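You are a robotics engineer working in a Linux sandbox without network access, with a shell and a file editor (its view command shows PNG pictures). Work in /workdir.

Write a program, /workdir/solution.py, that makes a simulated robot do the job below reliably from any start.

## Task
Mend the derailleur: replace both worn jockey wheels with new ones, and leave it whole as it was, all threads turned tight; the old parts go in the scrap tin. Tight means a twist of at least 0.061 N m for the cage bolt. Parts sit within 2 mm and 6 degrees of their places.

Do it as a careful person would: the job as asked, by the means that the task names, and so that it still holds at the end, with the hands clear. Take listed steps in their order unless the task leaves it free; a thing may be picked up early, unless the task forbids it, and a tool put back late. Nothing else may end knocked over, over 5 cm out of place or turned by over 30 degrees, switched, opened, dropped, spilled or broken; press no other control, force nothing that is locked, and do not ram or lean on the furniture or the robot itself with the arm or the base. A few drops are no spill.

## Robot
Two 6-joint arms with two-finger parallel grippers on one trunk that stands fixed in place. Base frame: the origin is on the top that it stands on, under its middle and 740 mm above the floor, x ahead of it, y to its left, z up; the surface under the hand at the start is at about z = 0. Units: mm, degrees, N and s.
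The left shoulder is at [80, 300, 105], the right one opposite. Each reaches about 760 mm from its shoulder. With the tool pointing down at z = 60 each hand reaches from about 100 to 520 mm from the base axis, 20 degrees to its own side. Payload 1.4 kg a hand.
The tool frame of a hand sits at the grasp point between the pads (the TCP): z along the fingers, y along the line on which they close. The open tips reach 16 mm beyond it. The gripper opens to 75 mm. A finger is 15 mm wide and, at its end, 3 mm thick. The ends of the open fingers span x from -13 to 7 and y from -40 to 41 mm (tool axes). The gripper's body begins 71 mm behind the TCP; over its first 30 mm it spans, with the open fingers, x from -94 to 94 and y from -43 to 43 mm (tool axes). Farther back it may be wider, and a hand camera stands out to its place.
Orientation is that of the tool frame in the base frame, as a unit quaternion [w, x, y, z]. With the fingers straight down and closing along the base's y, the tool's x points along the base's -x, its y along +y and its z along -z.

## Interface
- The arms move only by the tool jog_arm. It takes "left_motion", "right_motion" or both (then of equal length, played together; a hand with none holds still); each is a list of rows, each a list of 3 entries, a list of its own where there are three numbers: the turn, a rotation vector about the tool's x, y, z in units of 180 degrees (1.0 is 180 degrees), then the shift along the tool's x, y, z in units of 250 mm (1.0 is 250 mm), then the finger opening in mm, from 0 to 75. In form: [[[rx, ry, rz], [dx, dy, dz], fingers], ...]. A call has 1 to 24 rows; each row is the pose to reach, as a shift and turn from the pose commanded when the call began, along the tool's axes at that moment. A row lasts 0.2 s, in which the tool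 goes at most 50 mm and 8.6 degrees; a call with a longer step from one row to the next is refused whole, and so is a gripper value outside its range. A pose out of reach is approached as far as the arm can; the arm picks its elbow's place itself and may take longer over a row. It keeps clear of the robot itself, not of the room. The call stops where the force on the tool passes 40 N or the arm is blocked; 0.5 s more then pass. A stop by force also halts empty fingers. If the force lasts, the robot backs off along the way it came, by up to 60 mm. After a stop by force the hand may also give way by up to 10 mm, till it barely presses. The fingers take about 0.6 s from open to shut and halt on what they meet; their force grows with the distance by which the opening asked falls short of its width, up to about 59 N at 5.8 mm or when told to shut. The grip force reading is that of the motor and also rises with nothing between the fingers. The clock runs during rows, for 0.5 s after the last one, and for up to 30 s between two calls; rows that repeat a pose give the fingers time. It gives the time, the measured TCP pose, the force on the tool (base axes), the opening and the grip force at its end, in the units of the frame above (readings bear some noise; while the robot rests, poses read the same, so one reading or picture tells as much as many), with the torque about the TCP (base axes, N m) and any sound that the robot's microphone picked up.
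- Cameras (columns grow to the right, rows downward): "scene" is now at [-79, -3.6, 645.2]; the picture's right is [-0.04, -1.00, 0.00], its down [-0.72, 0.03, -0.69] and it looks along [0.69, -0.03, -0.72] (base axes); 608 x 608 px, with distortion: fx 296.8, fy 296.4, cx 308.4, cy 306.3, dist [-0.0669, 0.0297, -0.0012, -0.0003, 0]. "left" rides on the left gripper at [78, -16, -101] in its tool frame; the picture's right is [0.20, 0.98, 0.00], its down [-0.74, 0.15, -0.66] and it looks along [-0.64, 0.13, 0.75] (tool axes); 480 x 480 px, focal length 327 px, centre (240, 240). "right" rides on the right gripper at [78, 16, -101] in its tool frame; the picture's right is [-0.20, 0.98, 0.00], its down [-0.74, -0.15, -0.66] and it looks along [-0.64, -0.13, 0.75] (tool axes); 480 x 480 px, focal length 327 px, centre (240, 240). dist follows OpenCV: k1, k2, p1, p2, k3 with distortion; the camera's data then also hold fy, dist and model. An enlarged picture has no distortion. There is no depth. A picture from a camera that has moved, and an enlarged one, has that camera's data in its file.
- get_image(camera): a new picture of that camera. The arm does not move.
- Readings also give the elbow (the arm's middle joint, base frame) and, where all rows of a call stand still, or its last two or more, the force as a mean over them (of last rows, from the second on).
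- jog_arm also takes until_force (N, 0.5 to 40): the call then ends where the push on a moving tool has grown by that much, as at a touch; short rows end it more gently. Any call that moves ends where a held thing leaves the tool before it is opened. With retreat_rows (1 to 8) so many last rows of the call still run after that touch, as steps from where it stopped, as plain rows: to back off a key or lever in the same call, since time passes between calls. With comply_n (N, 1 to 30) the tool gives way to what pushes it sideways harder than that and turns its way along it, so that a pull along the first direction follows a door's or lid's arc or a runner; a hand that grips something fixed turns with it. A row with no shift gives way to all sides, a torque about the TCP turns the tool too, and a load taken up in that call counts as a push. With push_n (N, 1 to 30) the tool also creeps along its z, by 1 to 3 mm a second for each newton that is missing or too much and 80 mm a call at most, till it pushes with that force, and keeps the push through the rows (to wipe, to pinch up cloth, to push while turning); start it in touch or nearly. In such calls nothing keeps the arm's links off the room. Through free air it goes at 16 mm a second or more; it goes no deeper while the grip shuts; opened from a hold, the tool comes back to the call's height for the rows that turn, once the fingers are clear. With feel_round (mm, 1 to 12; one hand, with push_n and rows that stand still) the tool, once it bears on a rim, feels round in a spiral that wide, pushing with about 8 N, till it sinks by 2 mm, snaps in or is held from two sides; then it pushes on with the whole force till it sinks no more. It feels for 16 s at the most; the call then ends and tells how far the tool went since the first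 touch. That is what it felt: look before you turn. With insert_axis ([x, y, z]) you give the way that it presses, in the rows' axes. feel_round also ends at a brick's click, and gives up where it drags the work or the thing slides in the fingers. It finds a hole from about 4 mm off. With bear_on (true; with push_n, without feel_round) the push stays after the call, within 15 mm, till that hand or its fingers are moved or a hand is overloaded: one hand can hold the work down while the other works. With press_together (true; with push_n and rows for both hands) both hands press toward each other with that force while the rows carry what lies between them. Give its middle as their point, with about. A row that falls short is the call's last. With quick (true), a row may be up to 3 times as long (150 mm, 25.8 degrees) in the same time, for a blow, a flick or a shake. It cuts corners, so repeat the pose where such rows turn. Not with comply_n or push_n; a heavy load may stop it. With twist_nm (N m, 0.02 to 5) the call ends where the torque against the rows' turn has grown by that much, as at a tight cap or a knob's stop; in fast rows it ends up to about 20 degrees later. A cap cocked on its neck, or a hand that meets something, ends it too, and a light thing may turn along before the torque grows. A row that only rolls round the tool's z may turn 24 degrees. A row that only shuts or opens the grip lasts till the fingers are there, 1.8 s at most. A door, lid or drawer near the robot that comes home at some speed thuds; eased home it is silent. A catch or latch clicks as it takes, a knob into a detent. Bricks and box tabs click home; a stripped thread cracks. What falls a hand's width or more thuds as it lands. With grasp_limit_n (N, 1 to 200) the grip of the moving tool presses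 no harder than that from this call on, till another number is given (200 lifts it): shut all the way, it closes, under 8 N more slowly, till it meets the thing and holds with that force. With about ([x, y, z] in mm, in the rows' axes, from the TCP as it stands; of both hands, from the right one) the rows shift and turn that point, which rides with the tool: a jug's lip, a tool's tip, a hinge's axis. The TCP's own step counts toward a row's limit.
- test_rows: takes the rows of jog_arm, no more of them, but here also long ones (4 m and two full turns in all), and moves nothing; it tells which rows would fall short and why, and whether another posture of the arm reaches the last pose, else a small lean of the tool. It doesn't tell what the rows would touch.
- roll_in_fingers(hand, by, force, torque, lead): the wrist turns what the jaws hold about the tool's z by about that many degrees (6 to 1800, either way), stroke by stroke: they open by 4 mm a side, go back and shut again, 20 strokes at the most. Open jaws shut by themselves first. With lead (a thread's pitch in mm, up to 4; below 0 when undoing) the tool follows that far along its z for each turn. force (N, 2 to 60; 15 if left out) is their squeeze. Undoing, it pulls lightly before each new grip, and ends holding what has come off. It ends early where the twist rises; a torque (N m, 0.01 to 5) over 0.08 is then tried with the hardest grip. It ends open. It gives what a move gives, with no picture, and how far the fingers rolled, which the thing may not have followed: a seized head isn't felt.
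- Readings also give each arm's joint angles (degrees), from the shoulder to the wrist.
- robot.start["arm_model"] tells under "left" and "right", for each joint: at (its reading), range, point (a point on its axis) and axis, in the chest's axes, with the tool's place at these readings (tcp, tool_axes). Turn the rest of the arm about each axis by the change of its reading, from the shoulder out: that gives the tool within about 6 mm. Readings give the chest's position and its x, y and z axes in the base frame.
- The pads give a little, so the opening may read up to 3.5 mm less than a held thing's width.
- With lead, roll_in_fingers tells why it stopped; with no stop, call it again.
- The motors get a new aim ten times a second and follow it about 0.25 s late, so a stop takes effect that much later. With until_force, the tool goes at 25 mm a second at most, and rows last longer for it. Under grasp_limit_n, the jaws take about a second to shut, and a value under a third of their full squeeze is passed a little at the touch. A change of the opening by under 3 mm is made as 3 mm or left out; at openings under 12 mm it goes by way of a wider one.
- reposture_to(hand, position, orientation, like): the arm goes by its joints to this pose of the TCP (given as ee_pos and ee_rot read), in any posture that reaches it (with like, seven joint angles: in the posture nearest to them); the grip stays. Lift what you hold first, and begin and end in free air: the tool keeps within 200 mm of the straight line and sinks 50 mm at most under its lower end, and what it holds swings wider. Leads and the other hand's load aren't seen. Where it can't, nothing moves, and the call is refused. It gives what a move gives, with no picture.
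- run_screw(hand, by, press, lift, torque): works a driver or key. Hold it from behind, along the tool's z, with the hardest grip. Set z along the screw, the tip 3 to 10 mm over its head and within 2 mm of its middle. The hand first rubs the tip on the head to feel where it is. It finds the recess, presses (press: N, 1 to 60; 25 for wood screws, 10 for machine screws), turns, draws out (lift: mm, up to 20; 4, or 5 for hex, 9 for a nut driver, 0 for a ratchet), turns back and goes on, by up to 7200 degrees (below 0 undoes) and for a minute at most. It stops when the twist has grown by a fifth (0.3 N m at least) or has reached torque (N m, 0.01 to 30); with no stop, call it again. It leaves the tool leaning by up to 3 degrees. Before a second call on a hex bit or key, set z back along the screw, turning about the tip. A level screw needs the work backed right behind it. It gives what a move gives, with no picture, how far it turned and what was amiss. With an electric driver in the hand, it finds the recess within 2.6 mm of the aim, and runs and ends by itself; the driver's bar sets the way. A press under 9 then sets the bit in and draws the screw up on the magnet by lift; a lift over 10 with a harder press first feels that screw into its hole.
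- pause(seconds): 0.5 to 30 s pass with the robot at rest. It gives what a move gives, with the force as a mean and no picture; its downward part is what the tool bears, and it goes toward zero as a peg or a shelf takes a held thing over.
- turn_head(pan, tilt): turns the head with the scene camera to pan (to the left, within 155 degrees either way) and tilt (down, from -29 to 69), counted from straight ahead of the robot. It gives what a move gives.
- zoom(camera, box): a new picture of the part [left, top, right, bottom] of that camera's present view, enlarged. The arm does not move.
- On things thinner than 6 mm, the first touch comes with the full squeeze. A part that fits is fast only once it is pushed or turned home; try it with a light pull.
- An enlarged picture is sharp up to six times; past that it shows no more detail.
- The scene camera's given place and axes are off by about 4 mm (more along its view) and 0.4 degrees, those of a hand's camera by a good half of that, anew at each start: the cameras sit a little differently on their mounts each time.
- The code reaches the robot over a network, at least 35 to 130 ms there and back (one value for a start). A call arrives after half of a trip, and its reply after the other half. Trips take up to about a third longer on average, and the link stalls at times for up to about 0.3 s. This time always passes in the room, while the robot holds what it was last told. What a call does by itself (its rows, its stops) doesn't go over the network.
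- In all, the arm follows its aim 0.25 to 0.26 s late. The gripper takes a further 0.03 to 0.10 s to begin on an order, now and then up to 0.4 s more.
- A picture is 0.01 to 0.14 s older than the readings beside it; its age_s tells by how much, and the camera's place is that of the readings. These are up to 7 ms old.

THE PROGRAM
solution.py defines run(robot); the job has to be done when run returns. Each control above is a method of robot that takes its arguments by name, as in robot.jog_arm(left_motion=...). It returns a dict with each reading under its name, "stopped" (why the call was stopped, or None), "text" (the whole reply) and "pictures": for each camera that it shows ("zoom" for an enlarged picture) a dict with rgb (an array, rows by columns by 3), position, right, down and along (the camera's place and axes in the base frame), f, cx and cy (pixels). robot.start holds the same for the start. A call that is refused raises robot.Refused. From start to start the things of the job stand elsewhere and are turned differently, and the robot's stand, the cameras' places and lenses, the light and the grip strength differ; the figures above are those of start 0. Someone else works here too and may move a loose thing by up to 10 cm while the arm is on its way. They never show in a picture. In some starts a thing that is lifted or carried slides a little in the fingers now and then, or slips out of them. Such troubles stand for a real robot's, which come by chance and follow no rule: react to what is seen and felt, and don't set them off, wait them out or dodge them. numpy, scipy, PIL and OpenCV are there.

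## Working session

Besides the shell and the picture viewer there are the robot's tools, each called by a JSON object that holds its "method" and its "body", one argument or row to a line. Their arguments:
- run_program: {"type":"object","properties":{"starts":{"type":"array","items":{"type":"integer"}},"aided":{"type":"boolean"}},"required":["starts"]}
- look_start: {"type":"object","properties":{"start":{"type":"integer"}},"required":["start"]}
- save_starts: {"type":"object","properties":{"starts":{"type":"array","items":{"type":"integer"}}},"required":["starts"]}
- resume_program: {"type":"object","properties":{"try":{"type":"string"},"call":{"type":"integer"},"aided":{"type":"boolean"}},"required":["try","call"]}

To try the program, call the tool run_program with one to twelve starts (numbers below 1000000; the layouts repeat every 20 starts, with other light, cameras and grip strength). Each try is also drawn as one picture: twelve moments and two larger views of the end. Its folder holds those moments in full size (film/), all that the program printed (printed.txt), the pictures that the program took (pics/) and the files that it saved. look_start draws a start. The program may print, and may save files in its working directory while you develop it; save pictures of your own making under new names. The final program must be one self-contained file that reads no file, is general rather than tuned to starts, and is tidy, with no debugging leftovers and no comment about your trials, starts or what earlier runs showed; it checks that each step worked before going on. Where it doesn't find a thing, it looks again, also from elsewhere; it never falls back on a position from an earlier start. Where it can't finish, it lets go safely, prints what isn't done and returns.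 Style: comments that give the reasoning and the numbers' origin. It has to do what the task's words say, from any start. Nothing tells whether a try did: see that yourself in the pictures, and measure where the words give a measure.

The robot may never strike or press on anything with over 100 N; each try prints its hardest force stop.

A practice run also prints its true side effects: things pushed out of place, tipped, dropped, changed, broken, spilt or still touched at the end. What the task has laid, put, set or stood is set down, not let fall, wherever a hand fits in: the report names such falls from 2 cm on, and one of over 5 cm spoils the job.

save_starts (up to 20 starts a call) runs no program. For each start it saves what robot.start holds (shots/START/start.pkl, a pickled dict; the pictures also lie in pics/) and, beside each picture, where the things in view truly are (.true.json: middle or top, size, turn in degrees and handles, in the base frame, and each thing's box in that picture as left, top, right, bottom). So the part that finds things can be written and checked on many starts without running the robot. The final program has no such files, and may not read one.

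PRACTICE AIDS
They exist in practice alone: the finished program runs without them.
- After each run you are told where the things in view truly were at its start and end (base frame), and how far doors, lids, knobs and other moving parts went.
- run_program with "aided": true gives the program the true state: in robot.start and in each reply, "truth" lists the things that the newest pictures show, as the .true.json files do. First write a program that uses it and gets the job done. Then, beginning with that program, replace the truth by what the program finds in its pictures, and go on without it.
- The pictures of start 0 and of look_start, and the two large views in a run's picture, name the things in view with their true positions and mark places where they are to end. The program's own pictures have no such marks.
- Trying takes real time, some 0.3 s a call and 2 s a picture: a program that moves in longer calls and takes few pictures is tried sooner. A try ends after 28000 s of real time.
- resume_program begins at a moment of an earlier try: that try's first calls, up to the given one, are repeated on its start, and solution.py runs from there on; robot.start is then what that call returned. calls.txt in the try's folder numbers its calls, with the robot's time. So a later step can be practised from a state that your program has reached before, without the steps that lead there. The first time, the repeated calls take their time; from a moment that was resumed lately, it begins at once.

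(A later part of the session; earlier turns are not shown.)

```bash
cd /workdir/dev; cat p4_hand.py p5_bench.py
```

```text
# ----------------------------------------------------------------------------------------------
# Moving.
# ----------------------------------------------------------------------------------------------
class Trouble(Exception):
    """A step that could not be done."""


class Lost(Trouble):
    """A part is not where it should be."""

    def __init__(self, part, how):
        super().__init__("the %s %s" % (part.name, how))
        self.part = part


CLEAR_Z = 76.0  # over the loosened bolts, which at 68 mm are the highest things but the driver


def camera_of(picture):
    axes = np.array([picture["right"], picture["down"], picture["along"]]).T
    return Pose(picture["position"], turn(turn_of(axes)))


def tips_at(place, z, yaw):
    """The tool's pose with the fingertips over a place, at a height, pointing straight down."""
    return Pose((place[0], place[1], z + TIP_Z), pointing_down(yaw))


class Hand:
    """One arm, steered by where its camera shows it to be rather than by where it reads."""

    # Degrees by which friction holds each sliding joint behind its command; refined as it moves.
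    TRAIL = vec(0.4, 0.55, 0.44, 0.36, 0.26, 0.36)
    # Degrees by which each joint's true angle wanders about its reading from one look to the next.
    WANDER = vec(0.09, 0.05, 0.05, 0.05, 0.05, 0.06)

    def __init__(self, robot, side, bench):
        self.robot, self.side, self.bench = robot, side, bench
        self.arm = Arm(robot.start, side)
        self.q, self.heading = self.arm.at.copy(), np.zeros(6)
        self.read(robot.start)
        picture = robot.start["pictures"][side]
        self.mount = find_mount(picture, self.reading.inverse() @ camera_of(picture), self.width).pose  # in the tool frame
        self.opening, self.mat_ratio = 75.0, None
        self.load, self.grip = None, None  # the part in the fingers, and its pose in the tool frame
        # The commanded pose is never read out; it is followed by adding up the rows, from the
        # first reading on.  doubt is its variance in each joint.
        self.command, self.doubt, self.trail = self.reading, np.full(6, 0.15 ** 2), self.TRAIL
        # Kalman state: true minus read joint angles (degrees), the error of the board's pose as
        # this arm's foot has it, and the error of the tool's pose on the wrist.
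        self.state = np.zeros(18)
        self.spread = block_diag(np.diag(vec(2, 2, 3, 4, 2, 3) ** 2), np.eye(6), spread_of(0.4, 0.2))
        self.seen_at = None

    # -- where the hand is ----------------------------------------------------------------------
    def forget_board(self):
        """The board's pose is new from the head's camera, and only as good as that."""
        self.state[6:12], self.spread[6:12], self.spread[:, 6:12], self.seen_at = 0, 0, 0, None
        self.spread[6:12, 6:12] = spread_of((10, 10, 1.5), 0.8)

    def read(self, reply):
        """The pose reads finer than the joint angles do, so they are worked back from it."""
        w, x, y, z = reply[self.side + "_ee_rot"]
        self.reading = Pose(reply[self.side + "_ee_pos"], Rotation.from_quat([x, y, z, w]).as_matrix())
        self.q = self.joints_at(self.reading, np.array(reply[self.side + "_joint angles"])[Arm.JOINTS])
        self.width = reply[self.side + "_width"]
        self.force = np.array(reply[self.side + "_contact_force"])  # DEV
        self.reply = reply  # DEV

    def joints_at(self, pose, seed):
        q = self.arm.inverse(pose, seed)
        return seed if q is None else q

    def command_q(self):
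        return self.joints_at(self.command, self.q)

    def pose_at(self, q, state):
        board, wrist = self.bench.board.stepped(state[6:12]), Pose().stepped(state[12:])
        return board.inverse() @ self.arm.forward(q + state[:6])[0] @ wrist

    @property
    def pose(self):
        """The tool's true pose in the board frame."""
        return self.pose_at(self.q, self.state)

    @property
    def point(self):
        """The point that is steered, in the tool frame: the load's origin, else between the fingertips."""
        return self.grip.p if self.load else vec(0, 0, TIP_Z)

    @property
    def place(self):
        return self.pose(self.point)

    def at(self, place, yaw):
        """The tool's pose that has the steered point at a place, and the load level."""
        axes = pointing_down(yaw)
        if self.load:
            axes = turn(np.cross(axes @ self.grip.R[:, 2], (0, 0, 1))) @ axes
        return Pose(place - axes @ self.point, axes)

    def margins(self, q):
        """Degrees left to the end of each joint's range, which binds its reading and its true angle alike."""
        return np.minimum(self.arm.margins(q), self.arm.margins(q + self.state[:6]) - 0.7)

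    def joints_for(self, pose, seed=None):
        """The readings at which the tool truly has a pose; None where the arm cannot take it.

        Far out and high up the wrist's pitch runs out.  The tool then leans about the steered point.
        """
        board, wrist = self.bench.board.stepped(self.state[6:12]), Pose().stepped(self.state[12:])
        goal, seed = board @ pose @ wrist.inverse(), (self.q if seed is None else seed) + self.state[:6]
        outward = -about_z(self.arm.bearing(goal.p)) @ self.arm.axes[PITCH]

        def leaning(degrees):
            axes = turn(np.radians(degrees) * outward) @ goal.R
            q = self.arm.inverse(Pose(goal(self.point) - axes @ self.point, axes), seed)
            q = None if q is None else q - self.state[:6]
            return q if q is not None and self.margins(q)[PITCH] > 1.3 else None  # room for lead and nudges

        q, least, most = leaning(0), 0.0, 24.0
        if q is None:
            q = leaning(most)
            while q is not None and most - least > 0.1:
                halfway = leaning((least + most) / 2)
                q, least, most = (q, (least + most) / 2, most) if halfway is None else (halfway, least, (least + most) / 2)
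        return q if q is not None and self.margins(q).min() > 0.7 else None

    def strain(self, pose):
        """How ill a pose suits the arm, in degrees by which the tool must lean there; 90 out of reach.
        An elbow bent by less than 55 degrees cannot be nudged finely, so that counts too."""
        q = self.joints_for(pose, self.arm.aimed_at(self.bench.board @ pose))
        if q is None:
            return 90.0
        return np.degrees(norm(pose.step_to(self.pose_at(q, self.state))[3:])) + 0.15 * max(0.0, 55 - q[ELBOW])

    def view_of(self, picture):
        view = View(picture, self.pose @ self.mount, self.mat_ratio)
        view.hide_fingers(self.pose, self.width)
        return view

    def zoom(self, point, half=20.0):
        """An enlarged view of what lies within half mm of a point."""
        local = (self.pose @ self.mount).inverse()(point)
        reach = float(np.clip(half * HAND_F / local[2], 40, 240))  # six times is as sharp as it gets
        u, v = np.clip(240 + HAND_F * local[:2] / local[2], reach, 480 - reach)
        edges = [round(edge) for edge in (u - reach, v - reach, u + reach, v + reach)]
        return self.view_of(self.robot.zoom(camera=self.side, box=edges)["pictures"]["zoom"])

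    def look(self):
        """Takes a picture, finds the hand's pose over the board in it and learns from that."""
        view = self.view_of(self.robot.get_image(camera=self.side)["pictures"][self.side])
        moved = np.abs(self.q - self.seen_at).max() if self.seen_at is not None else 0.0
        self.spread[:6, :6] += np.diag((self.WANDER + 0.001 * min(moved, 60)) ** 2)  # it sags otherwise elsewhere
        guess = view.camera
        slopes = np.array([guess.step_to(self.pose_at(self.q, self.state + 1e-4 * unit) @ self.mount) / 1e-4
                           for unit in np.eye(len(self.state))]).T
        spread = slopes @ self.spread @ slopes.T
        solids, others = self.bench.landmarks()
        for lost in ([True] if self.seen_at is None else [False, True]):
            view.camera = guess
            fit = find_camera(view, solids, others, spread * (4 if lost else 1), lost)
            change = guess.step_to(fit.pose)
            # A fit more than about seven spreads from the guess has caught on the wrong edges.
            if (fit.agreeing >= (60 if lost else 25) and fit.share > 0.55
                    and change @ np.linalg.solve(spread, change) < (200 if lost else 50)):
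                self.state += self.spread @ slopes.T @ np.linalg.solve(spread, change)
                self.spread = np.linalg.inv(np.linalg.inv(self.spread) + slopes.T @ fit.information @ slopes)
                self.seen_at, self.mat_ratio = self.q.copy(), view.mat_ratio
                note_look(self, view, fit, guess, change @ np.linalg.solve(spread, change))  # DEV
                return view
        note_look(self, view, fit, guess, -change @ np.linalg.solve(spread, change))  # DEV
        return None

    # -- moving it ------------------------------------------------------------------------------
    def send(self, commands, opening=None, **options):
        """Plays commanded poses as rows; the reason for a stop, if there was one."""
        self.opening = self.opening if opening is None else float(opening)
        for first in range(0, len(commands), 24):
            batch, back = commands[first:first + 24], self.command.inverse()
            rows = [[list(turn_of(row.R) / np.pi), list(row.p / 250), self.opening] for row in (back @ c for c in batch)]
            reply = self.robot.jog_arm(**{self.side + "_motion": rows}, **options)
            note_send(self, batch, options, reply)  # DEV
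            self.read(reply)
            self.command = batch[-1]
            stopped = reply["stopped"] or ("out of reach" if "out of reach" in reply["text"] else None)
            if stopped:
                self.forget_command()
            if self.load and self.width < self.load.kind.width / 2:
                raise self.loses("slipped out of the fingers")
            if stopped:
                return stopped
        return None

    def loses(self, how):
        part, self.load = self.load, None
        part.pose = self.pose @ self.grip
        return Lost(part, how)

    def forget_command(self):
        """After a stop the command lies somewhere near where the arm rests."""
        self.command, self.doubt = self.reading, np.full(6, 1.0)

    def drive(self, goals, opening=None, urge=0.0, rest=True, **options):
        """Takes the joints through goals, one to a row, each joint led by its friction.

        With rest, the lead is taken back at the end: a joint that is left at the brink of sliding
        creeps on at every jolt.  Before quick rows the fingers get a row of their own.
        """
        q, lead, quick = self.q, self.command_q() - self.q, options.get("quick")
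        commands = [self.command] if quick else []
        for goal in goals:
            going = np.abs(goal - q) > 0.03  # a joint with next to nothing to do keeps its command
            self.heading = np.where(going, np.sign(goal - q), self.heading)
            lead = np.where(going, (self.trail + urge) * self.heading, lead)
            q = np.where(going, goal, q)
            commands.append(self.arm.forward(q + lead)[0])
        commands += [commands[-1], commands[-1], self.arm.forward(q)[0]] if rest else [commands[-1]]
        rows = []
        for last, command in zip([self.command] + commands, commands):
            step = last.step_to(command)
            parts = int(max(norm(step[:3]) / 48, np.degrees(norm(step[3:])) / 8.4) / (3 if quick else 1)) + 1  # a row's limits
            rows += [last.stepped(step * (k + 1) / parts) for k in range(parts)]
        return self.send(rows, opening, **options)

    def follow(self, poses, opening=None, **manner):
        """Takes the tool through true poses, one to a row."""
        goals = [self.q]
        for pose in poses:
            goals.append(self.joints_for(pose, goals[-1]))
            if goals[-1] is None:
                raise Trouble("the %s hand cannot reach %s" % (self.side, np.round(pose.p)))
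        return self.drive(goals[1:], opening, **manner)

    def line(self, goal, speed=150.0):
        """Poses on the straight way to a goal, at a speed in mm/s; a row lasts 0.2 s."""
        start = self.pose
        step = start.step_to(goal)
        count = int(max(norm(step[:3]) / (0.2 * speed), np.degrees(norm(step[3:])) / 7)) + 1
        return [start.stepped(step * (k + 1) / count) for k in range(count)]

    def glide(self, poses, opening=None):
        """A move through free air; how far the joints fall short tells of their command and friction."""
        before, start = self.q, ([self.pose] + poses)[-2]
        step = start.step_to(poses[-1])
        if norm(step[:3]) > 3:  # the soft arm overshoots unless it is eased to its stop
            poses = poses[:-1] + [start.stepped(step * share) for share in (0.6, 0.9, 1.0)]
        stopped = self.follow(poses, opening)
        if not stopped:
            scatter = self.doubt + 0.2 ** 2  # a joint that slides lands some 0.2 degrees at random
            slid = np.abs(self.q - before) > 0.5
            short = slid * np.clip(self.joints_for(poses[-1]) - self.q, -3 * scatter ** 0.5, 3 * scatter ** 0.5)
            gain = slid * self.doubt / scatter
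            self.command = self.arm.forward(self.command_q() - gain * short)[0]
            self.doubt = (1 - gain) * self.doubt + 0.02 ** 2
            self.trail = np.clip(self.trail + 0.1 * (1 - gain) * short * self.heading, 0.5 * self.TRAIL, 2.5 * self.TRAIL)
        return stopped

    def move(self, goal, speed=150.0, opening=None):
        return self.glide(self.line(goal, speed), opening)

    def levers(self):
        """How far the steered point goes for a degree of each joint."""
        return np.array([self.pose_at(self.q + 0.01 * unit, self.state)(self.point) - self.place for unit in np.eye(6)]).T / 0.01

    def settle(self, goal, across, heights, turned=3.0, tries=5):
        """Nudges the hand till the steered point stands within heights over its goal, and within across
        of the line on which dip would take it there; turned is the heading's tolerance.

        Joints stick and jump, so each way is left to one joint: the height to the shoulder, and the two
        level ways to the wrist, whose levers are the shortest.  A joint that stuck is urged on harder.
        """
        urge = np.zeros(6)
        for _ in range(tries):
            levers, miss, change = self.levers(), goal(self.point) - self.place, np.zeros(6)
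            change[[SHOULDER, PITCH, SWING]] = np.linalg.solve(levers[:, [SHOULDER, PITCH, SWING]], miss)
            change[SHOULDER] += np.mean(heights) / levers[2, SHOULDER]
            change[ROLL] = wrap(goal.yaw - self.pose.yaw) * np.sign(self.arm.axes[ROLL, 2])
            off = np.abs(change) * np.linalg.norm(levers, axis=0)
            aside = norm(off[[PITCH, SWING]]) > across
            change *= [0, not heights[0] < -miss[2] < heights[1], 0, aside and off[PITCH] > across / 2,
                       aside and off[SWING] > across / 2, abs(change[ROLL]) > turned]
            note_settle(self, miss, change, urge)  # DEV
            if not change.any():
                return True
            before, whole = self.q, self.joints_for(goal.shifted(z=np.mean(heights)))
            if whole is None or np.abs(whole - before - change)[:ROLL].max() > 1.2 or self.margins(before + change).min() < 0.6:
                self.move(goal.shifted(z=np.mean(heights)), 30)
            else:
                self.drive([before + change], urge=urge)
            urge = np.where(np.abs(self.q - before) < 0.4 * np.abs(change), urge + 0.08, 0.0)
        return False

    def dip(self, z, rest=False):
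        """Takes the steered point to a height by the shoulder alone, at 10 mm/s.  The fingertips are
        about level with the shoulder, so they go nearly straight up and down."""
        change = np.eye(6)[SHOULDER] * (z - self.place[2]) / self.levers()[2, SHOULDER]
        count = int(abs(z - self.place[2]) / 2) + 1
        return self.drive([self.q + change * (k + 1) / count for k in range(count)], rest=rest)

    def fingers(self, opening, **options):
        return self.send([self.command] * 2, opening, **options)

    def swing(self, place, z, yaw, opening, **options):
        """Sets the fingers, then turns the upright tool about a place to a heading while its tips go to a height.
        Tells whether it was ended by a limit on the twist.

        The TCP is 44 mm off the last joint's axis, so the whole arm takes part and has to be eased.
        """
        bearing, tips = self.bearing(np.r_[place, 0]), self.pose(vec(0, 0, TIP_Z))
        heights, yaws = (tips[2], z), (bearing + wrap(self.pose.yaw - bearing), bearing + wrap(yaw - bearing))
        shares = (1 - np.cos(np.linspace(0, np.pi, int(abs(yaws[1] - yaws[0]) / 16) + 3)[1:])) / 2
        poses = [tips_at(place, np.interp(share, (0, 1), heights), np.interp(share, (0, 1), yaws)) for share in shares]
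        stopped = self.follow(poses, opening, rest=opening > 0, quick=True, **options)
        if stopped and "torque" not in stopped:
            raise Trouble("the %s hand was stopped in a stroke (%s)" % (self.side, stopped))
        return bool(stopped)

    def route(self, corners, goal, turning):
        """Poses along level stretches through corners to a goal; turning is the part of the way, as
        two shares of it, over which the wrist's roll changes."""
        start = self.pose
        corners = np.array([start.p, *corners, goal.p])
        lengths = np.r_[0, np.cumsum(np.linalg.norm(np.diff(corners, axis=0), axis=1) + 1e-6)]
        # The roll is counted from the arm's bearing, so it never goes the way round past its stop.
        first, last = (wrap(pose.yaw - self.bearing(pose.p)) for pose in (start, goal))
        poses, count = [], int(max(lengths[-1] / 22, abs(last - first) / 6 / (turning[1] - turning[0]))) + 1
        for share in np.arange(1, count + 1) / count:
            place = vec(*[np.interp(share * lengths[-1], lengths, column) for column in corners.T])
            yaw = self.bearing(place) + np.interp(share, turning, (first, last))
            poses.append(Pose(place, about_z(yaw - goal.yaw) @ goal.R))
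        return poses

    def bearing(self, place):
        return self.arm.bearing(self.bench.board(place)) - self.bench.board.yaw

    def way_to(self, goal, opening):
        """The plainest way over the board that keeps 20 mm from the tall things, or else the least crowded."""
        (x0, y0, z0), (x1, y1, z1), outline = self.pose.p, goal.p, hand_outline(opening)
        ways = [[], [(x0, y1)], [(x1, y0)], [(-70, y0), (-70, y1)]]
        ways += [[(x0, y0 + aside), (-70, y0 + aside), (-70, y1)] for aside in (-30, 30)]
        ways += [[(-70, y0), (-70, y1 + aside), (x1, y1 + aside)] for aside in (-30, 30)]
        best = (np.inf, None)
        for way in ways:
            for turning in ((0, 1), (0, 0.4), (0.6, 1)):
                poses = self.route([(*corner, max(z0, z1)) for corner in way], goal, turning)
                rooms = np.array([room_between(pose(outline), self.bench.tall()) for pose in poses])
                crowding = (np.maximum(0, 20 - rooms) ** 2).sum()
                if crowding == 0:
                    return poses
                best = min(best, (crowding + len(poses), poses), key=lambda pair: pair[0])
        return best[1]

    def travel(self, goal, opening=None):
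        """Up over all that lies on the board, across and round the driver, and down to a goal."""
        here = self.pose
        height = CLEAR_Z + max(TIP_Z, self.point[2] + (4 if self.load and self.load.kind is not BOLT else 0))
        if norm(here.p[:2] - goal.p[:2]) < 8 and abs(wrap(here.yaw - goal.yaw)) < 10:
            stopped = self.move(goal, 60, opening)
        else:
            stopped = here.p[2] < height - 3 and self.move(here.shifted(z=height - here.p[2]), 80)
            above = goal.shifted(z=max(0.0, height - goal.p[2]))
            stopped = stopped or self.glide(self.way_to(above, max(self.width, opening or 0)), opening)
            if not stopped and above.p[2] > goal.p[2]:
                stopped = self.move(goal, 70)
        if stopped or norm(self.place - goal(self.point)) > 12:
            raise Trouble("the %s hand was held up on its way (%s)" % (self.side, stopped or "it fell short"))


# ----------------------------------------------------------------------------------------------
# What stands where.
# ----------------------------------------------------------------------------------------------
def level(place, z, yaw=0.0):
    return Pose((place[0], place[1], z), about_z(yaw))


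# Heights of the parts' origins when they are home.
WHEEL_Z, PLATE_Z, BOLT_Z = 50.0, 58.0, 50.0


class Bench:
    """The board's pose in the base frame, and all that is on it in the board frame."""

    def __init__(self, robot):
        self.robot, self.board, self.tin = robot, None, None
        self.posts = [post.copy() for post in POSTS]
        ends = ("right", "left")
        self.bolts = [Part(end + " cage bolt", BOLT, level(post, BOLT_Z)) for end, post in zip(ends, POSTS)]
        self.worn = [Part(end + " worn wheel", WORN, level(post, WHEEL_Z)) for end, post in zip(ends, POSTS)]
        self.new = [Part(end + " new wheel", NEW, level(peg, PEG_TOP + 4)) for end, peg in zip(ends, PEGS)]
        self.plate = Part("cage plate", PLATE, level(np.mean(POSTS, 0), PLATE_Z))
        self.parts = [*self.bolts, *self.worn, *self.new, self.plate]
        self.hands = [Hand(robot, side, self) for side in ("right", "left")]

    def hulls(self, but=()):
        """Stand-ins for the loose parts, wherever they lie or are held."""
        held = {hand.load: hand.pose @ hand.grip for hand in self.hands if hand.load}
        return [solid for part in self.parts if part not in but for solid in placed(part.kind.hull, held.get(part, part.pose))]

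    def landmarks(self):
        """The solids that a camera finds itself by, and those that may hide them."""
        return FIXTURES + DERAILLEUR, DRIVER + self.hulls() + (placed(TIN_HULL, self.tin) if self.tin else [])

    def tall(self):
        return DRIVER + BEHIND

    def obstacles(self, but=()):
        return FIXTURES[1:] + DERAILLEUR + DRIVER + BEHIND + placed(TIN_WALLS, self.tin) + self.hulls(but)

    def in_tin(self, part):
        place = self.tin.inverse()(part.pose.p)
        return bool((np.abs(place[:2]) < TIN_HALF).all() and place[2] < TIN_HEIGHT)

    def resting(self, part):
        """A wheel's or the plate's pose if it went straight down; the origin of each is 4 mm over its underside."""
        solids = FIXTURES + DERAILLEUR + placed(TIN_WALLS + [TIN_BOTTOM], self.tin) + self.hulls(but=[part])
        down = np.array([[0, 0, -1.0]])
        depth = min(first_hit(solids, vec(x, y, 100), down, ANY)[0][0] for x, y, _ in [part.pose.p, *part.pose(part.kind.outline)])
        return level(part.pose.p, max(100 - depth, 0) + 4, part.pose.yaw)

    def scene_view(self):
        """The head's view of the board, with the camera in the board frame; None if it is not seen."""
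        whole = self.robot.zoom(camera="scene", box=[0, 0, 608, 608])["pictures"]["zoom"]
        view = View(whole, camera_of(whole))
        fit = find_board(view)
        note_fit("board", view, fit)  # DEV
        if fit.agreeing < 200 or fit.share < 0.5:
            return None
        # The board lies flat; the fit's height and tilt are the camera's errors.
        board = level(view.on_level(view.project(fit.pose.p), 0.0)[0], 0.0, fit.pose.yaw)
        if self.board is None or norm(board.p - self.board.p) > 8 or abs(wrap(board.yaw - self.board.yaw)) > 2:
            self.board = board
            for hand in self.hands:
                hand.forget_board()
        view.camera = fit.pose.inverse() @ view.camera
        return view

    def survey(self):
        """Finds the board, turning the head if it must."""
        view = self.scene_view()
        for pan, tilt in ((0, 50), (30, 50), (-30, 50), (0, 35), (0, 65)):
            if view is None:
                self.robot.turn_head(pan=pan, tilt=tilt)
                view = self.scene_view()
        if view is None:
            raise Trouble("the job board is not to be seen")
        return view

    def see_tin(self, view, guess=None):
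        """Where the tin seems to be, and the share of it that bears that out."""
        pose, share = find_tin(view, FIXTURES[1:] + DERAILLEUR + DRIVER + BEHIND + self.hulls(), guess)
        say("  tin", pose.p, "%.1f %.2f" % (pose.yaw, share), guess and pose.p - guess.p)  # DEV
        return pose, share
```

```bash
cd /workdir/dev; cat p6_job.py
```

```text
# ----------------------------------------------------------------------------------------------
# Handling parts.
# ----------------------------------------------------------------------------------------------
def up(z):
    return vec(0, 0, z)


OVER_TIN = MAT_Z + TIN_HEIGHT + 12  # a hand comes no lower before it has looked where the tin is
SQUEEZE, FULL_GRIP = 40, 200        # N; shut at full speed, the jaws knock against a part that stands off their middle
TOO_DEAR = 5.0                      # of the costs that approach gives: about degrees of lean


@dataclass
class Seat:
    """Where a part is to go; rise is how much higher it stands when it lands beside its hole or pin."""
    pose: Pose
    rise: float = 0.0


class Handling:
    """Takes parts from place to place, with whichever hand suits."""

    def __init__(self, robot):
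        self.robot, self.bench, self.working = robot, Bench(robot), None
        self.hands = self.bench.hands

    # -- getting about --------------------------------------------------------------------------
    def park(self, hand):
        """Beside the board's end, out of the other arm's way and of the head's view."""
        place = vec(170, 450 if hand.side == "left" else -450, 130)
        hand.travel(self.bench.board.inverse() @ Pose(place, pointing_down(hand.arm.bearing(place))))

    def withdraw(self):
        if self.working:
            self.park(self.working)
        self.working = None

    def use(self, hand):
        """Only one hand is over the board at a time; it first learns how its readings err there."""
        if self.working is not hand:
            self.withdraw()
        self.working = hand
        if hand.seen_at is None:
            seen, side = 0, 1 if hand.side == "left" else -1
            for x, y, roll in ((-70, 70, 0), (-50, 40, 50), (-90, 110, -30), (-40, 120, 0), (-90, 0, 30)):
                place = vec(x, side * y, 100)
                hand.travel(hand.at(place, hand.bearing(place) - side * roll))
                seen += hand.look() is not None
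                if seen == 2:
                    return
            raise Trouble("the %s hand's camera does not find the board" % hand.side)

    def look(self, hand):
        """A look that must succeed: where it fails, the hand rises a little and looks again."""
        for _ in range(3):
            view = hand.look()
            if view:
                return view
            hand.move(hand.pose.shifted(z=12), 60)
        self.find_tin()  # with it the board, which may have been moved
        raise Trouble("the %s hand lost sight of the board" % hand.side)

    def find_tin(self):
        self.withdraw()
        tin, share = self.bench.see_tin(self.bench.survey())
        if share < 0.8:
            raise Trouble("the scrap tin is not to be seen")
        self.bench.tin = tin

    def hover(self, hand, place, yaw, opening=None):
        """Brings the steered point to a place, or as near above it as is safe from a tin that was moved."""
        above, known = vec(*place[:2], max(place[2], OVER_TIN)), self.bench.tin
        hand.travel(hand.at(above, yaw), opening)
        view = self.look(hand)
        if place[2] < OVER_TIN:
            tin, share = self.bench.see_tin(view, known)
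            if norm(tin.p - known.p) > 10:  # the hand's camera sees little of it; the head has the last word
                self.find_tin()
                if norm(self.bench.tin.p - known.p) > 8:
                    raise Trouble("the scrap tin has been moved")
                self.use(hand)
                hand.travel(hand.at(above, yaw), opening)
                self.look(hand)
            elif share > 0.35:
                self.bench.tin = tin

    # -- choosing a hand and its heading --------------------------------------------------------
    def approach(self, hand, part, pose, lift=6.0, sides=(-90, 90)):
        """The cost of having a hand on a part at a pose, and the best heading for it.  A round part is
        taken any way; the plate is taken across its bar, with the hand turned to one of two sides."""
        kind, bearing, obstacles = part.kind, hand.bearing(pose.p), self.bench.obstacles(but=[part])
        if kind is PLATE:
            yaws = [pose.yaw + side for side in sides if abs(wrap(pose.yaw + side - bearing)) < 112]
        else:
            yaws = bearing + np.arange(-100, 101, 5)
        # The fingers are taken both open and shut, and 2 mm lower than they are meant to be.
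        best, outline = (np.inf, 0.0), np.vstack([hand_outline(kind.opening), hand_outline(kind.width)]) + up(2)
        for yaw in yaws:
            tool = tips_at(pose.p, pose.p[2] + kind.tips, yaw)
            room, headroom = (room_between(tool(outline), solids) for solids in (obstacles, self.bench.tall()))
            cost = (hand.strain(tool.shifted(z=lift)) + 0.2 * max(0, 5 - room) + 2 * max(0, -room)
                    + 0.03 * max(0, 30 - headroom) + abs(wrap(yaw - bearing)) / 150)
            best = min(best, (cost, wrap(yaw)))
        return best

    def choose(self, part, seats):
        """The cheapest way of taking a part to one of some seats: cost, hand, seat and two headings."""
        ways = []
        for hand in [hand for hand in self.hands if hand.load is part] or self.hands:
            sides = (-90, 90) if part.kind is PLATE else (0,)  # one side for both ends: it is not turned round
            if hand.load:
                sides = [wrap(hand.pose.yaw - (hand.pose @ hand.grip).yaw)]
            for side in sides:
                cost, yaw = (0.0, None) if hand.load else self.approach(hand, part, part.pose, sides=[side])
                for seat in seats:
                    cost_there, yaw_there = self.approach(hand, part, seat.pose, seat.rise + 2, [side])
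                    ways.append((cost + cost_there, hand, seat, yaw, yaw_there))
        way = min(ways, key=lambda way: way[0] + 0.4 * (way[1] is not self.working))
        say("choose", part.name, np.array([w[0] for w in ways]), way[1].side, way[2].pose.p, way[3:])  # DEV
        return way

    def spots(self, part, taker=None):
        """A few bare places on the mat to lay a wheel or the plate, between the arms and in a taker's reach."""
        obstacles, outline = self.bench.obstacles(but=[part]), part.kind.outline + up(8)
        poses = [level((x, y), MAT_Z + 4, yaw) for x in range(-105, 60, 15) for y in range(-225, 230, 15) for yaw in (0, 90)
                 if part.kind is PLATE or yaw == 0]
        poses.sort(key=lambda pose: norm(self.bench.board(pose.p)[:2] - (240, 0)))
        bare = (pose for pose in poses if (np.abs(pose(outline)[:, :2]) < MAT_HALF).all()
                and room_between(pose(outline), obstacles) > 10)
        return [Seat(pose) for pose in itertools.islice(
            (pose for pose in bare if taker is None or self.approach(taker, part, pose)[0] < TOO_DEAR / 2), 6)]

    # -- seeing parts ---------------------------------------------------------------------------
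    def see(self, hand, part, wide):
        """Finds a lying part again, within wide mm of where it was and at the same height."""
        kind, bolts = part.kind, [solid for bolt in self.bench.bolts for solid in placed(BOLT.hull, bolt.pose)]
        view = hand.zoom(part.pose.p, kind.radius + 8)
        fit = find_part(view, kind.shape, part.pose, spread_of((wide / 2, wide / 2, 0.3), (0.7, 0.7, 4)), bolts, kind.turns, wide)
        note_fit(part.name, view, fit, part.pose)  # DEV
        if fit.share < 0.35:
            raise Lost(part, "is not where it was")
        part.pose = fit.pose

    def see_load(self, hand):
        """Finds how the load sits in the fingers now: it can slide and swing between the pads."""
        kind = hand.load.kind
        view = hand.zoom(hand.place + up(kind.top / 2), kind.radius + 8)
        tool, best = hand.pose, Fit(None)
        axes = block_diag(tool.R, tool.R)
        for wide in (None, 2.5, kind.radius / 3):
            if best.share < 0.75:
                fit = find_part(view, kind.shape, tool @ hand.grip, axes @ kind.slide @ axes.T, wide=wide)
                best = max(best, fit, key=lambda fit: fit.agreeing)
        note_fit("held " + hand.load.name, view, best if best.pose else fit, tool @ hand.grip)  # DEV
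        if best.share > 0.4:
            hand.grip = tool.inverse() @ best.pose

    def see_post(self, hand, index):
        guess = level(self.bench.posts[index], POST_TOP)
        view = hand.zoom(guess.p, 14)
        fit = find_part(view, POST, guess, spread_of((1.5, 1.5, 0.01), 0.01), wide=3)
        note_fit("post %d" % index, view, fit, guess)  # DEV
        if fit.share < 0.5:
            raise Trouble("a post of the cage is not bare")
        self.bench.posts[index] = fit.pose.p[:2]

    def seek(self, part):
        """Looks for a lost wheel or plate: from the hand under its last place, else with the head all over the mat."""
        hand, part.pose = self.working, self.bench.resting(part)
        with suppress(Trouble):
            self.hover(hand, part.pose.p + up(25), hand.bearing(part.pose.p), 75)
            return self.see(hand, part, 15)
        self.withdraw()
        pose, share = find_on_mat(self.bench.survey(), (8, 44) if part.kind is PLATE else (17, 17),
                                  self.bench.obstacles(but=[part]) + placed(TIN_HULL, self.bench.tin))
        say("  on the mat", pose.p, pose.yaw, share)  # DEV
        if share > 0.4:
            part.pose = pose.shifted(z=MAT_Z + 4)

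    # -- taking and putting ---------------------------------------------------------------------
    def grasp(self, hand, part, yaw):
        """Shuts a hand on a part, and notes how it sits in the fingers while it still lies at a known height."""
        kind = part.kind
        clear = kind.top - kind.tips + 2

        def spot(rise):
            return part.pose.p + up(max(kind.tips, MAT_Z - part.pose.p[2]) + rise)

        def over(rise):
            return hand.at(spot(rise), yaw + wrap(part.pose.yaw + 90 - yaw, 180) if kind is PLATE else yaw)

        self.hover(hand, spot(clear + 6), yaw, kind.opening)
        if self.shows_well(part):
            self.see(hand, part, 9)
        hand.move(over(clear), 40)
        hand.settle(over(clear), 1.2, (-2, 2))
        hand.move(over(0), 25)
        hand.look()
        hand.settle(over(0), 1.0, (-0.8, 0.8), 1.5)
        if hand.place[2] > spot(1.6)[2]:
            raise Trouble("the fingers do not get down beside the %s" % part.name)
        hand.fingers(0, grasp_limit_n=SQUEEZE)
        if abs(hand.width - kind.width) > 2.5:
            show(hand, "bad width")  # DEV
            hand.fingers(kind.opening)
            raise Lost(part, "is not between the fingers")
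        hand.look()
        if kind in (NEW, PLATE):
            self.see(hand, part, 3)
        hand.load, hand.grip = part, hand.pose.inverse() @ part.pose
        if kind is BOLT:
            hand.grip.p[1] = 0.0  # the pads have centred it
        show(hand, "holds %s %s" % (part.name, hand.grip.p))  # DEV

    def put_back(self, hand, pose):
        """Lowers a load that has not come free to where it was taken, and lets go."""
        part = hand.load
        hand.move(pose, 15)
        hand.load = None
        hand.fingers(part.kind.opening)
        return Trouble("the %s does not come free" % part.name)

    def take(self, hand, part, yaw):
        self.grasp(hand, part, yaw)
        start = hand.pose
        if hand.move(start.shifted(z=13), 20) or hand.pose.p[2] < start.p[2] + 7:
            raise self.put_back(hand, start)

    def shows_well(self, part):
        """Bolts stand in known holes, and a worn wheel on the cage is black on black."""
        return part.kind is not BOLT and not (part.kind is WORN and part.pose.p[2] > WHEEL_Z - 2)

    def heading(self, hand, seat, yaw):
        """The heading near yaw at which the load lies as its seat does."""
        if hand.load.kind is not PLATE:
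            return yaw
        return yaw + wrap(seat.pose.yaw - (hand.at(seat.pose.p, yaw) @ hand.grip).yaw, 180)

    def insert(self, hand, seat, yaw):
        """Lowers the load onto its pin or into its hole.

        Sight and arm are good to some 0.6 mm, more than the play that there is, and the wrist is too soft to
        rub the load along the rim.  So it is set down lightly, and lifted to a spot nearby till it sinks.
        """
        kind, rim = hand.load.kind, seat.pose.p + up(seat.rise)
        give = 0.4  # mm by which the soft arm reads too low when it bears on something
        enough = 1.2 + 0.22 * seat.rise  # a load that tips over the rim, or sits on a chamfer, sinks less

        def over(aim, rise=0.0):
            return hand.at(rim + np.r_[aim, rise], self.heading(hand, seat, yaw))

        def land(aim):
            """Sets the load down at a spot; how far under the rim it gets."""
            hand.settle(over(aim), 0.5, (1, 4), 0.4 if kind is PLATE else 3, 3)
            hand.dip(rim[2] - enough - 2.4)
            say("   hop", hand.load.name, aim, hand.place - rim, "F %.0f t %.0f" % (hand.force[2], hand.reply["time"]))  # DEV
            return rim[2] - hand.place[2]

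        for radius, count in ((0, 3), (0.7, 5), (0, 2), (1.3, 8), (0.7, 5), (2.0, 12)):
            hand.move(over((0, 0), kind.hover), 40)
            hand.look()
            self.see_load(hand)
            if seat.rise < 5:
                # One camera leaves the load's place along its line of sight open by a mm or two, which is too
                # much for so shallow a seat.  A landing well beside the hole settles it; along the cage,
                # so that the plate does not tip over.
                hand.move(over((0, 3.5), 2.5), 25)
                hand.look()
                sight = hand.grip.p - hand.mount.p
                hand.grip.p -= (land((0, 3.5)) - give) * sight / sight[2]
                hand.dip(rim[2] + 2.5, rest=True)
            hand.move(over((0, 0), 2.5), 25)
            hand.settle(over((0, 0)), 1.0, (1, 4), 0.6)
            hand.look()
            for aim in ring(0, 0, radius, count):
                if land(aim) > enough:
                    hand.follow(hand.line(over(hand.place[:2] - rim[:2], -seat.rise - 1.5), 12))
                    hand.look()
                    say("  home", hand.load.name, hand.place - seat.pose.p)  # DEV
                    if hand.place[2] < seat.pose.p[2] + 3:
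                        return
                    break
                hand.dip(rim[2] + 2.5, rest=True)
        raise Trouble("the %s does not go into its place" % hand.load.name)

    def put(self, hand, seat, yaw):
        part = hand.load
        self.hover(hand, seat.pose.p + up(seat.rise + part.kind.hover), self.heading(hand, seat, yaw))
        if seat.rise:
            self.insert(hand, seat, yaw)
        else:
            self.see_load(hand)
            near = hand.at(seat.pose.p + up(5), self.heading(hand, seat, yaw))
            hand.move(near, 50)
            hand.settle(near, 1.5, (-2, 2))
            hand.move(near.shifted(z=-6.5), 20)

    def release(self, hand, seat):
        part, pose = hand.load, hand.pose @ hand.grip
        hand.load, part.pose = None, level(pose.p, seat.pose.p[2], pose.yaw)
        hand.fingers(part.kind.width + 11)
        hand.move(hand.pose.shifted(z=part.kind.top - part.kind.tips + 10), 40)
        view = self.look(hand)
        if part.kind is BOLT:  # standing in the holder, its head is a grey spot on the wood
            part.pose = seat.pose
            tint = view.colours(part.pose.p + level_grid((-2, 2.1), (-2, 2.1), BOLT.top, 0.5))[0]
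            stays = np.mean(tint > (GREY_TINT + WOOD_TINT) / 2) < 0.5
        else:
            self.see(hand, part, 4)
            stays = norm(part.pose.p - seat.pose.p) < (3 if seat.rise else 10)
        if not stays:
            raise Lost(part, "did not stay in its place")
        check(self, hand, part)  # DEV

    def carry(self, part, seats, posts=()):
        """Takes a part to the best of some seats, which a function gives; posts are looked at first."""
        if posts:
            self.lay_aside()  # a load would hide them
        cost, hand, seat, yaw, yaw_there = self.choose(part, seats())
        if cost > TOO_DEAR:
            least, taker = min(((self.approach(hand, part, seat.pose)[0], hand) for hand in self.hands for seat in seats()),
                               key=lambda way: way[0])
            if cost > least + 0.8 * TOO_DEAR:  # no one grip can do it all: the mat is the go-between
                self.move_part(part, self.spots(part, taker))
                cost, hand, seat, yaw, yaw_there = self.choose(part, seats())
        if posts:
            self.use(hand)
            self.hover(hand, vec(*seat.pose.p[:2], POST_TOP + 14), yaw_there, NEW.opening)
            for index in posts:
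                if norm(part.pose.p[:2] - self.bench.posts[index]) > 30:  # or the part itself hides it
                    self.see_post(hand, index)
        self.move_part(part, seats())

    def move_part(self, part, seats):
        cost, hand, seat, yaw, yaw_there = self.choose(part, seats) if seats else (np.inf,) + (None,) * 4
        if cost > 3 * TOO_DEAR:
            raise Trouble("no hand can take the %s to its place" % part.name)
        self.use(hand)
        if hand.load is None:
            self.take(hand, part, yaw)
        self.put(hand, seat, yaw_there)
        self.release(hand, seat)

    def lay_aside(self):
        """Frees the hands: a bolt goes to its hole in the holder, anything else onto the mat."""
        for part in [hand.load for hand in self.hands if hand.load]:
            self.move_part(part, self.holder_seats(part) if part.kind is BOLT else self.spots(part))

    def holder_seats(self, bolt):
        return [Seat(level(HOLES[self.bench.bolts.index(bolt)], HOLDER_TOP - 8), 8)]
```

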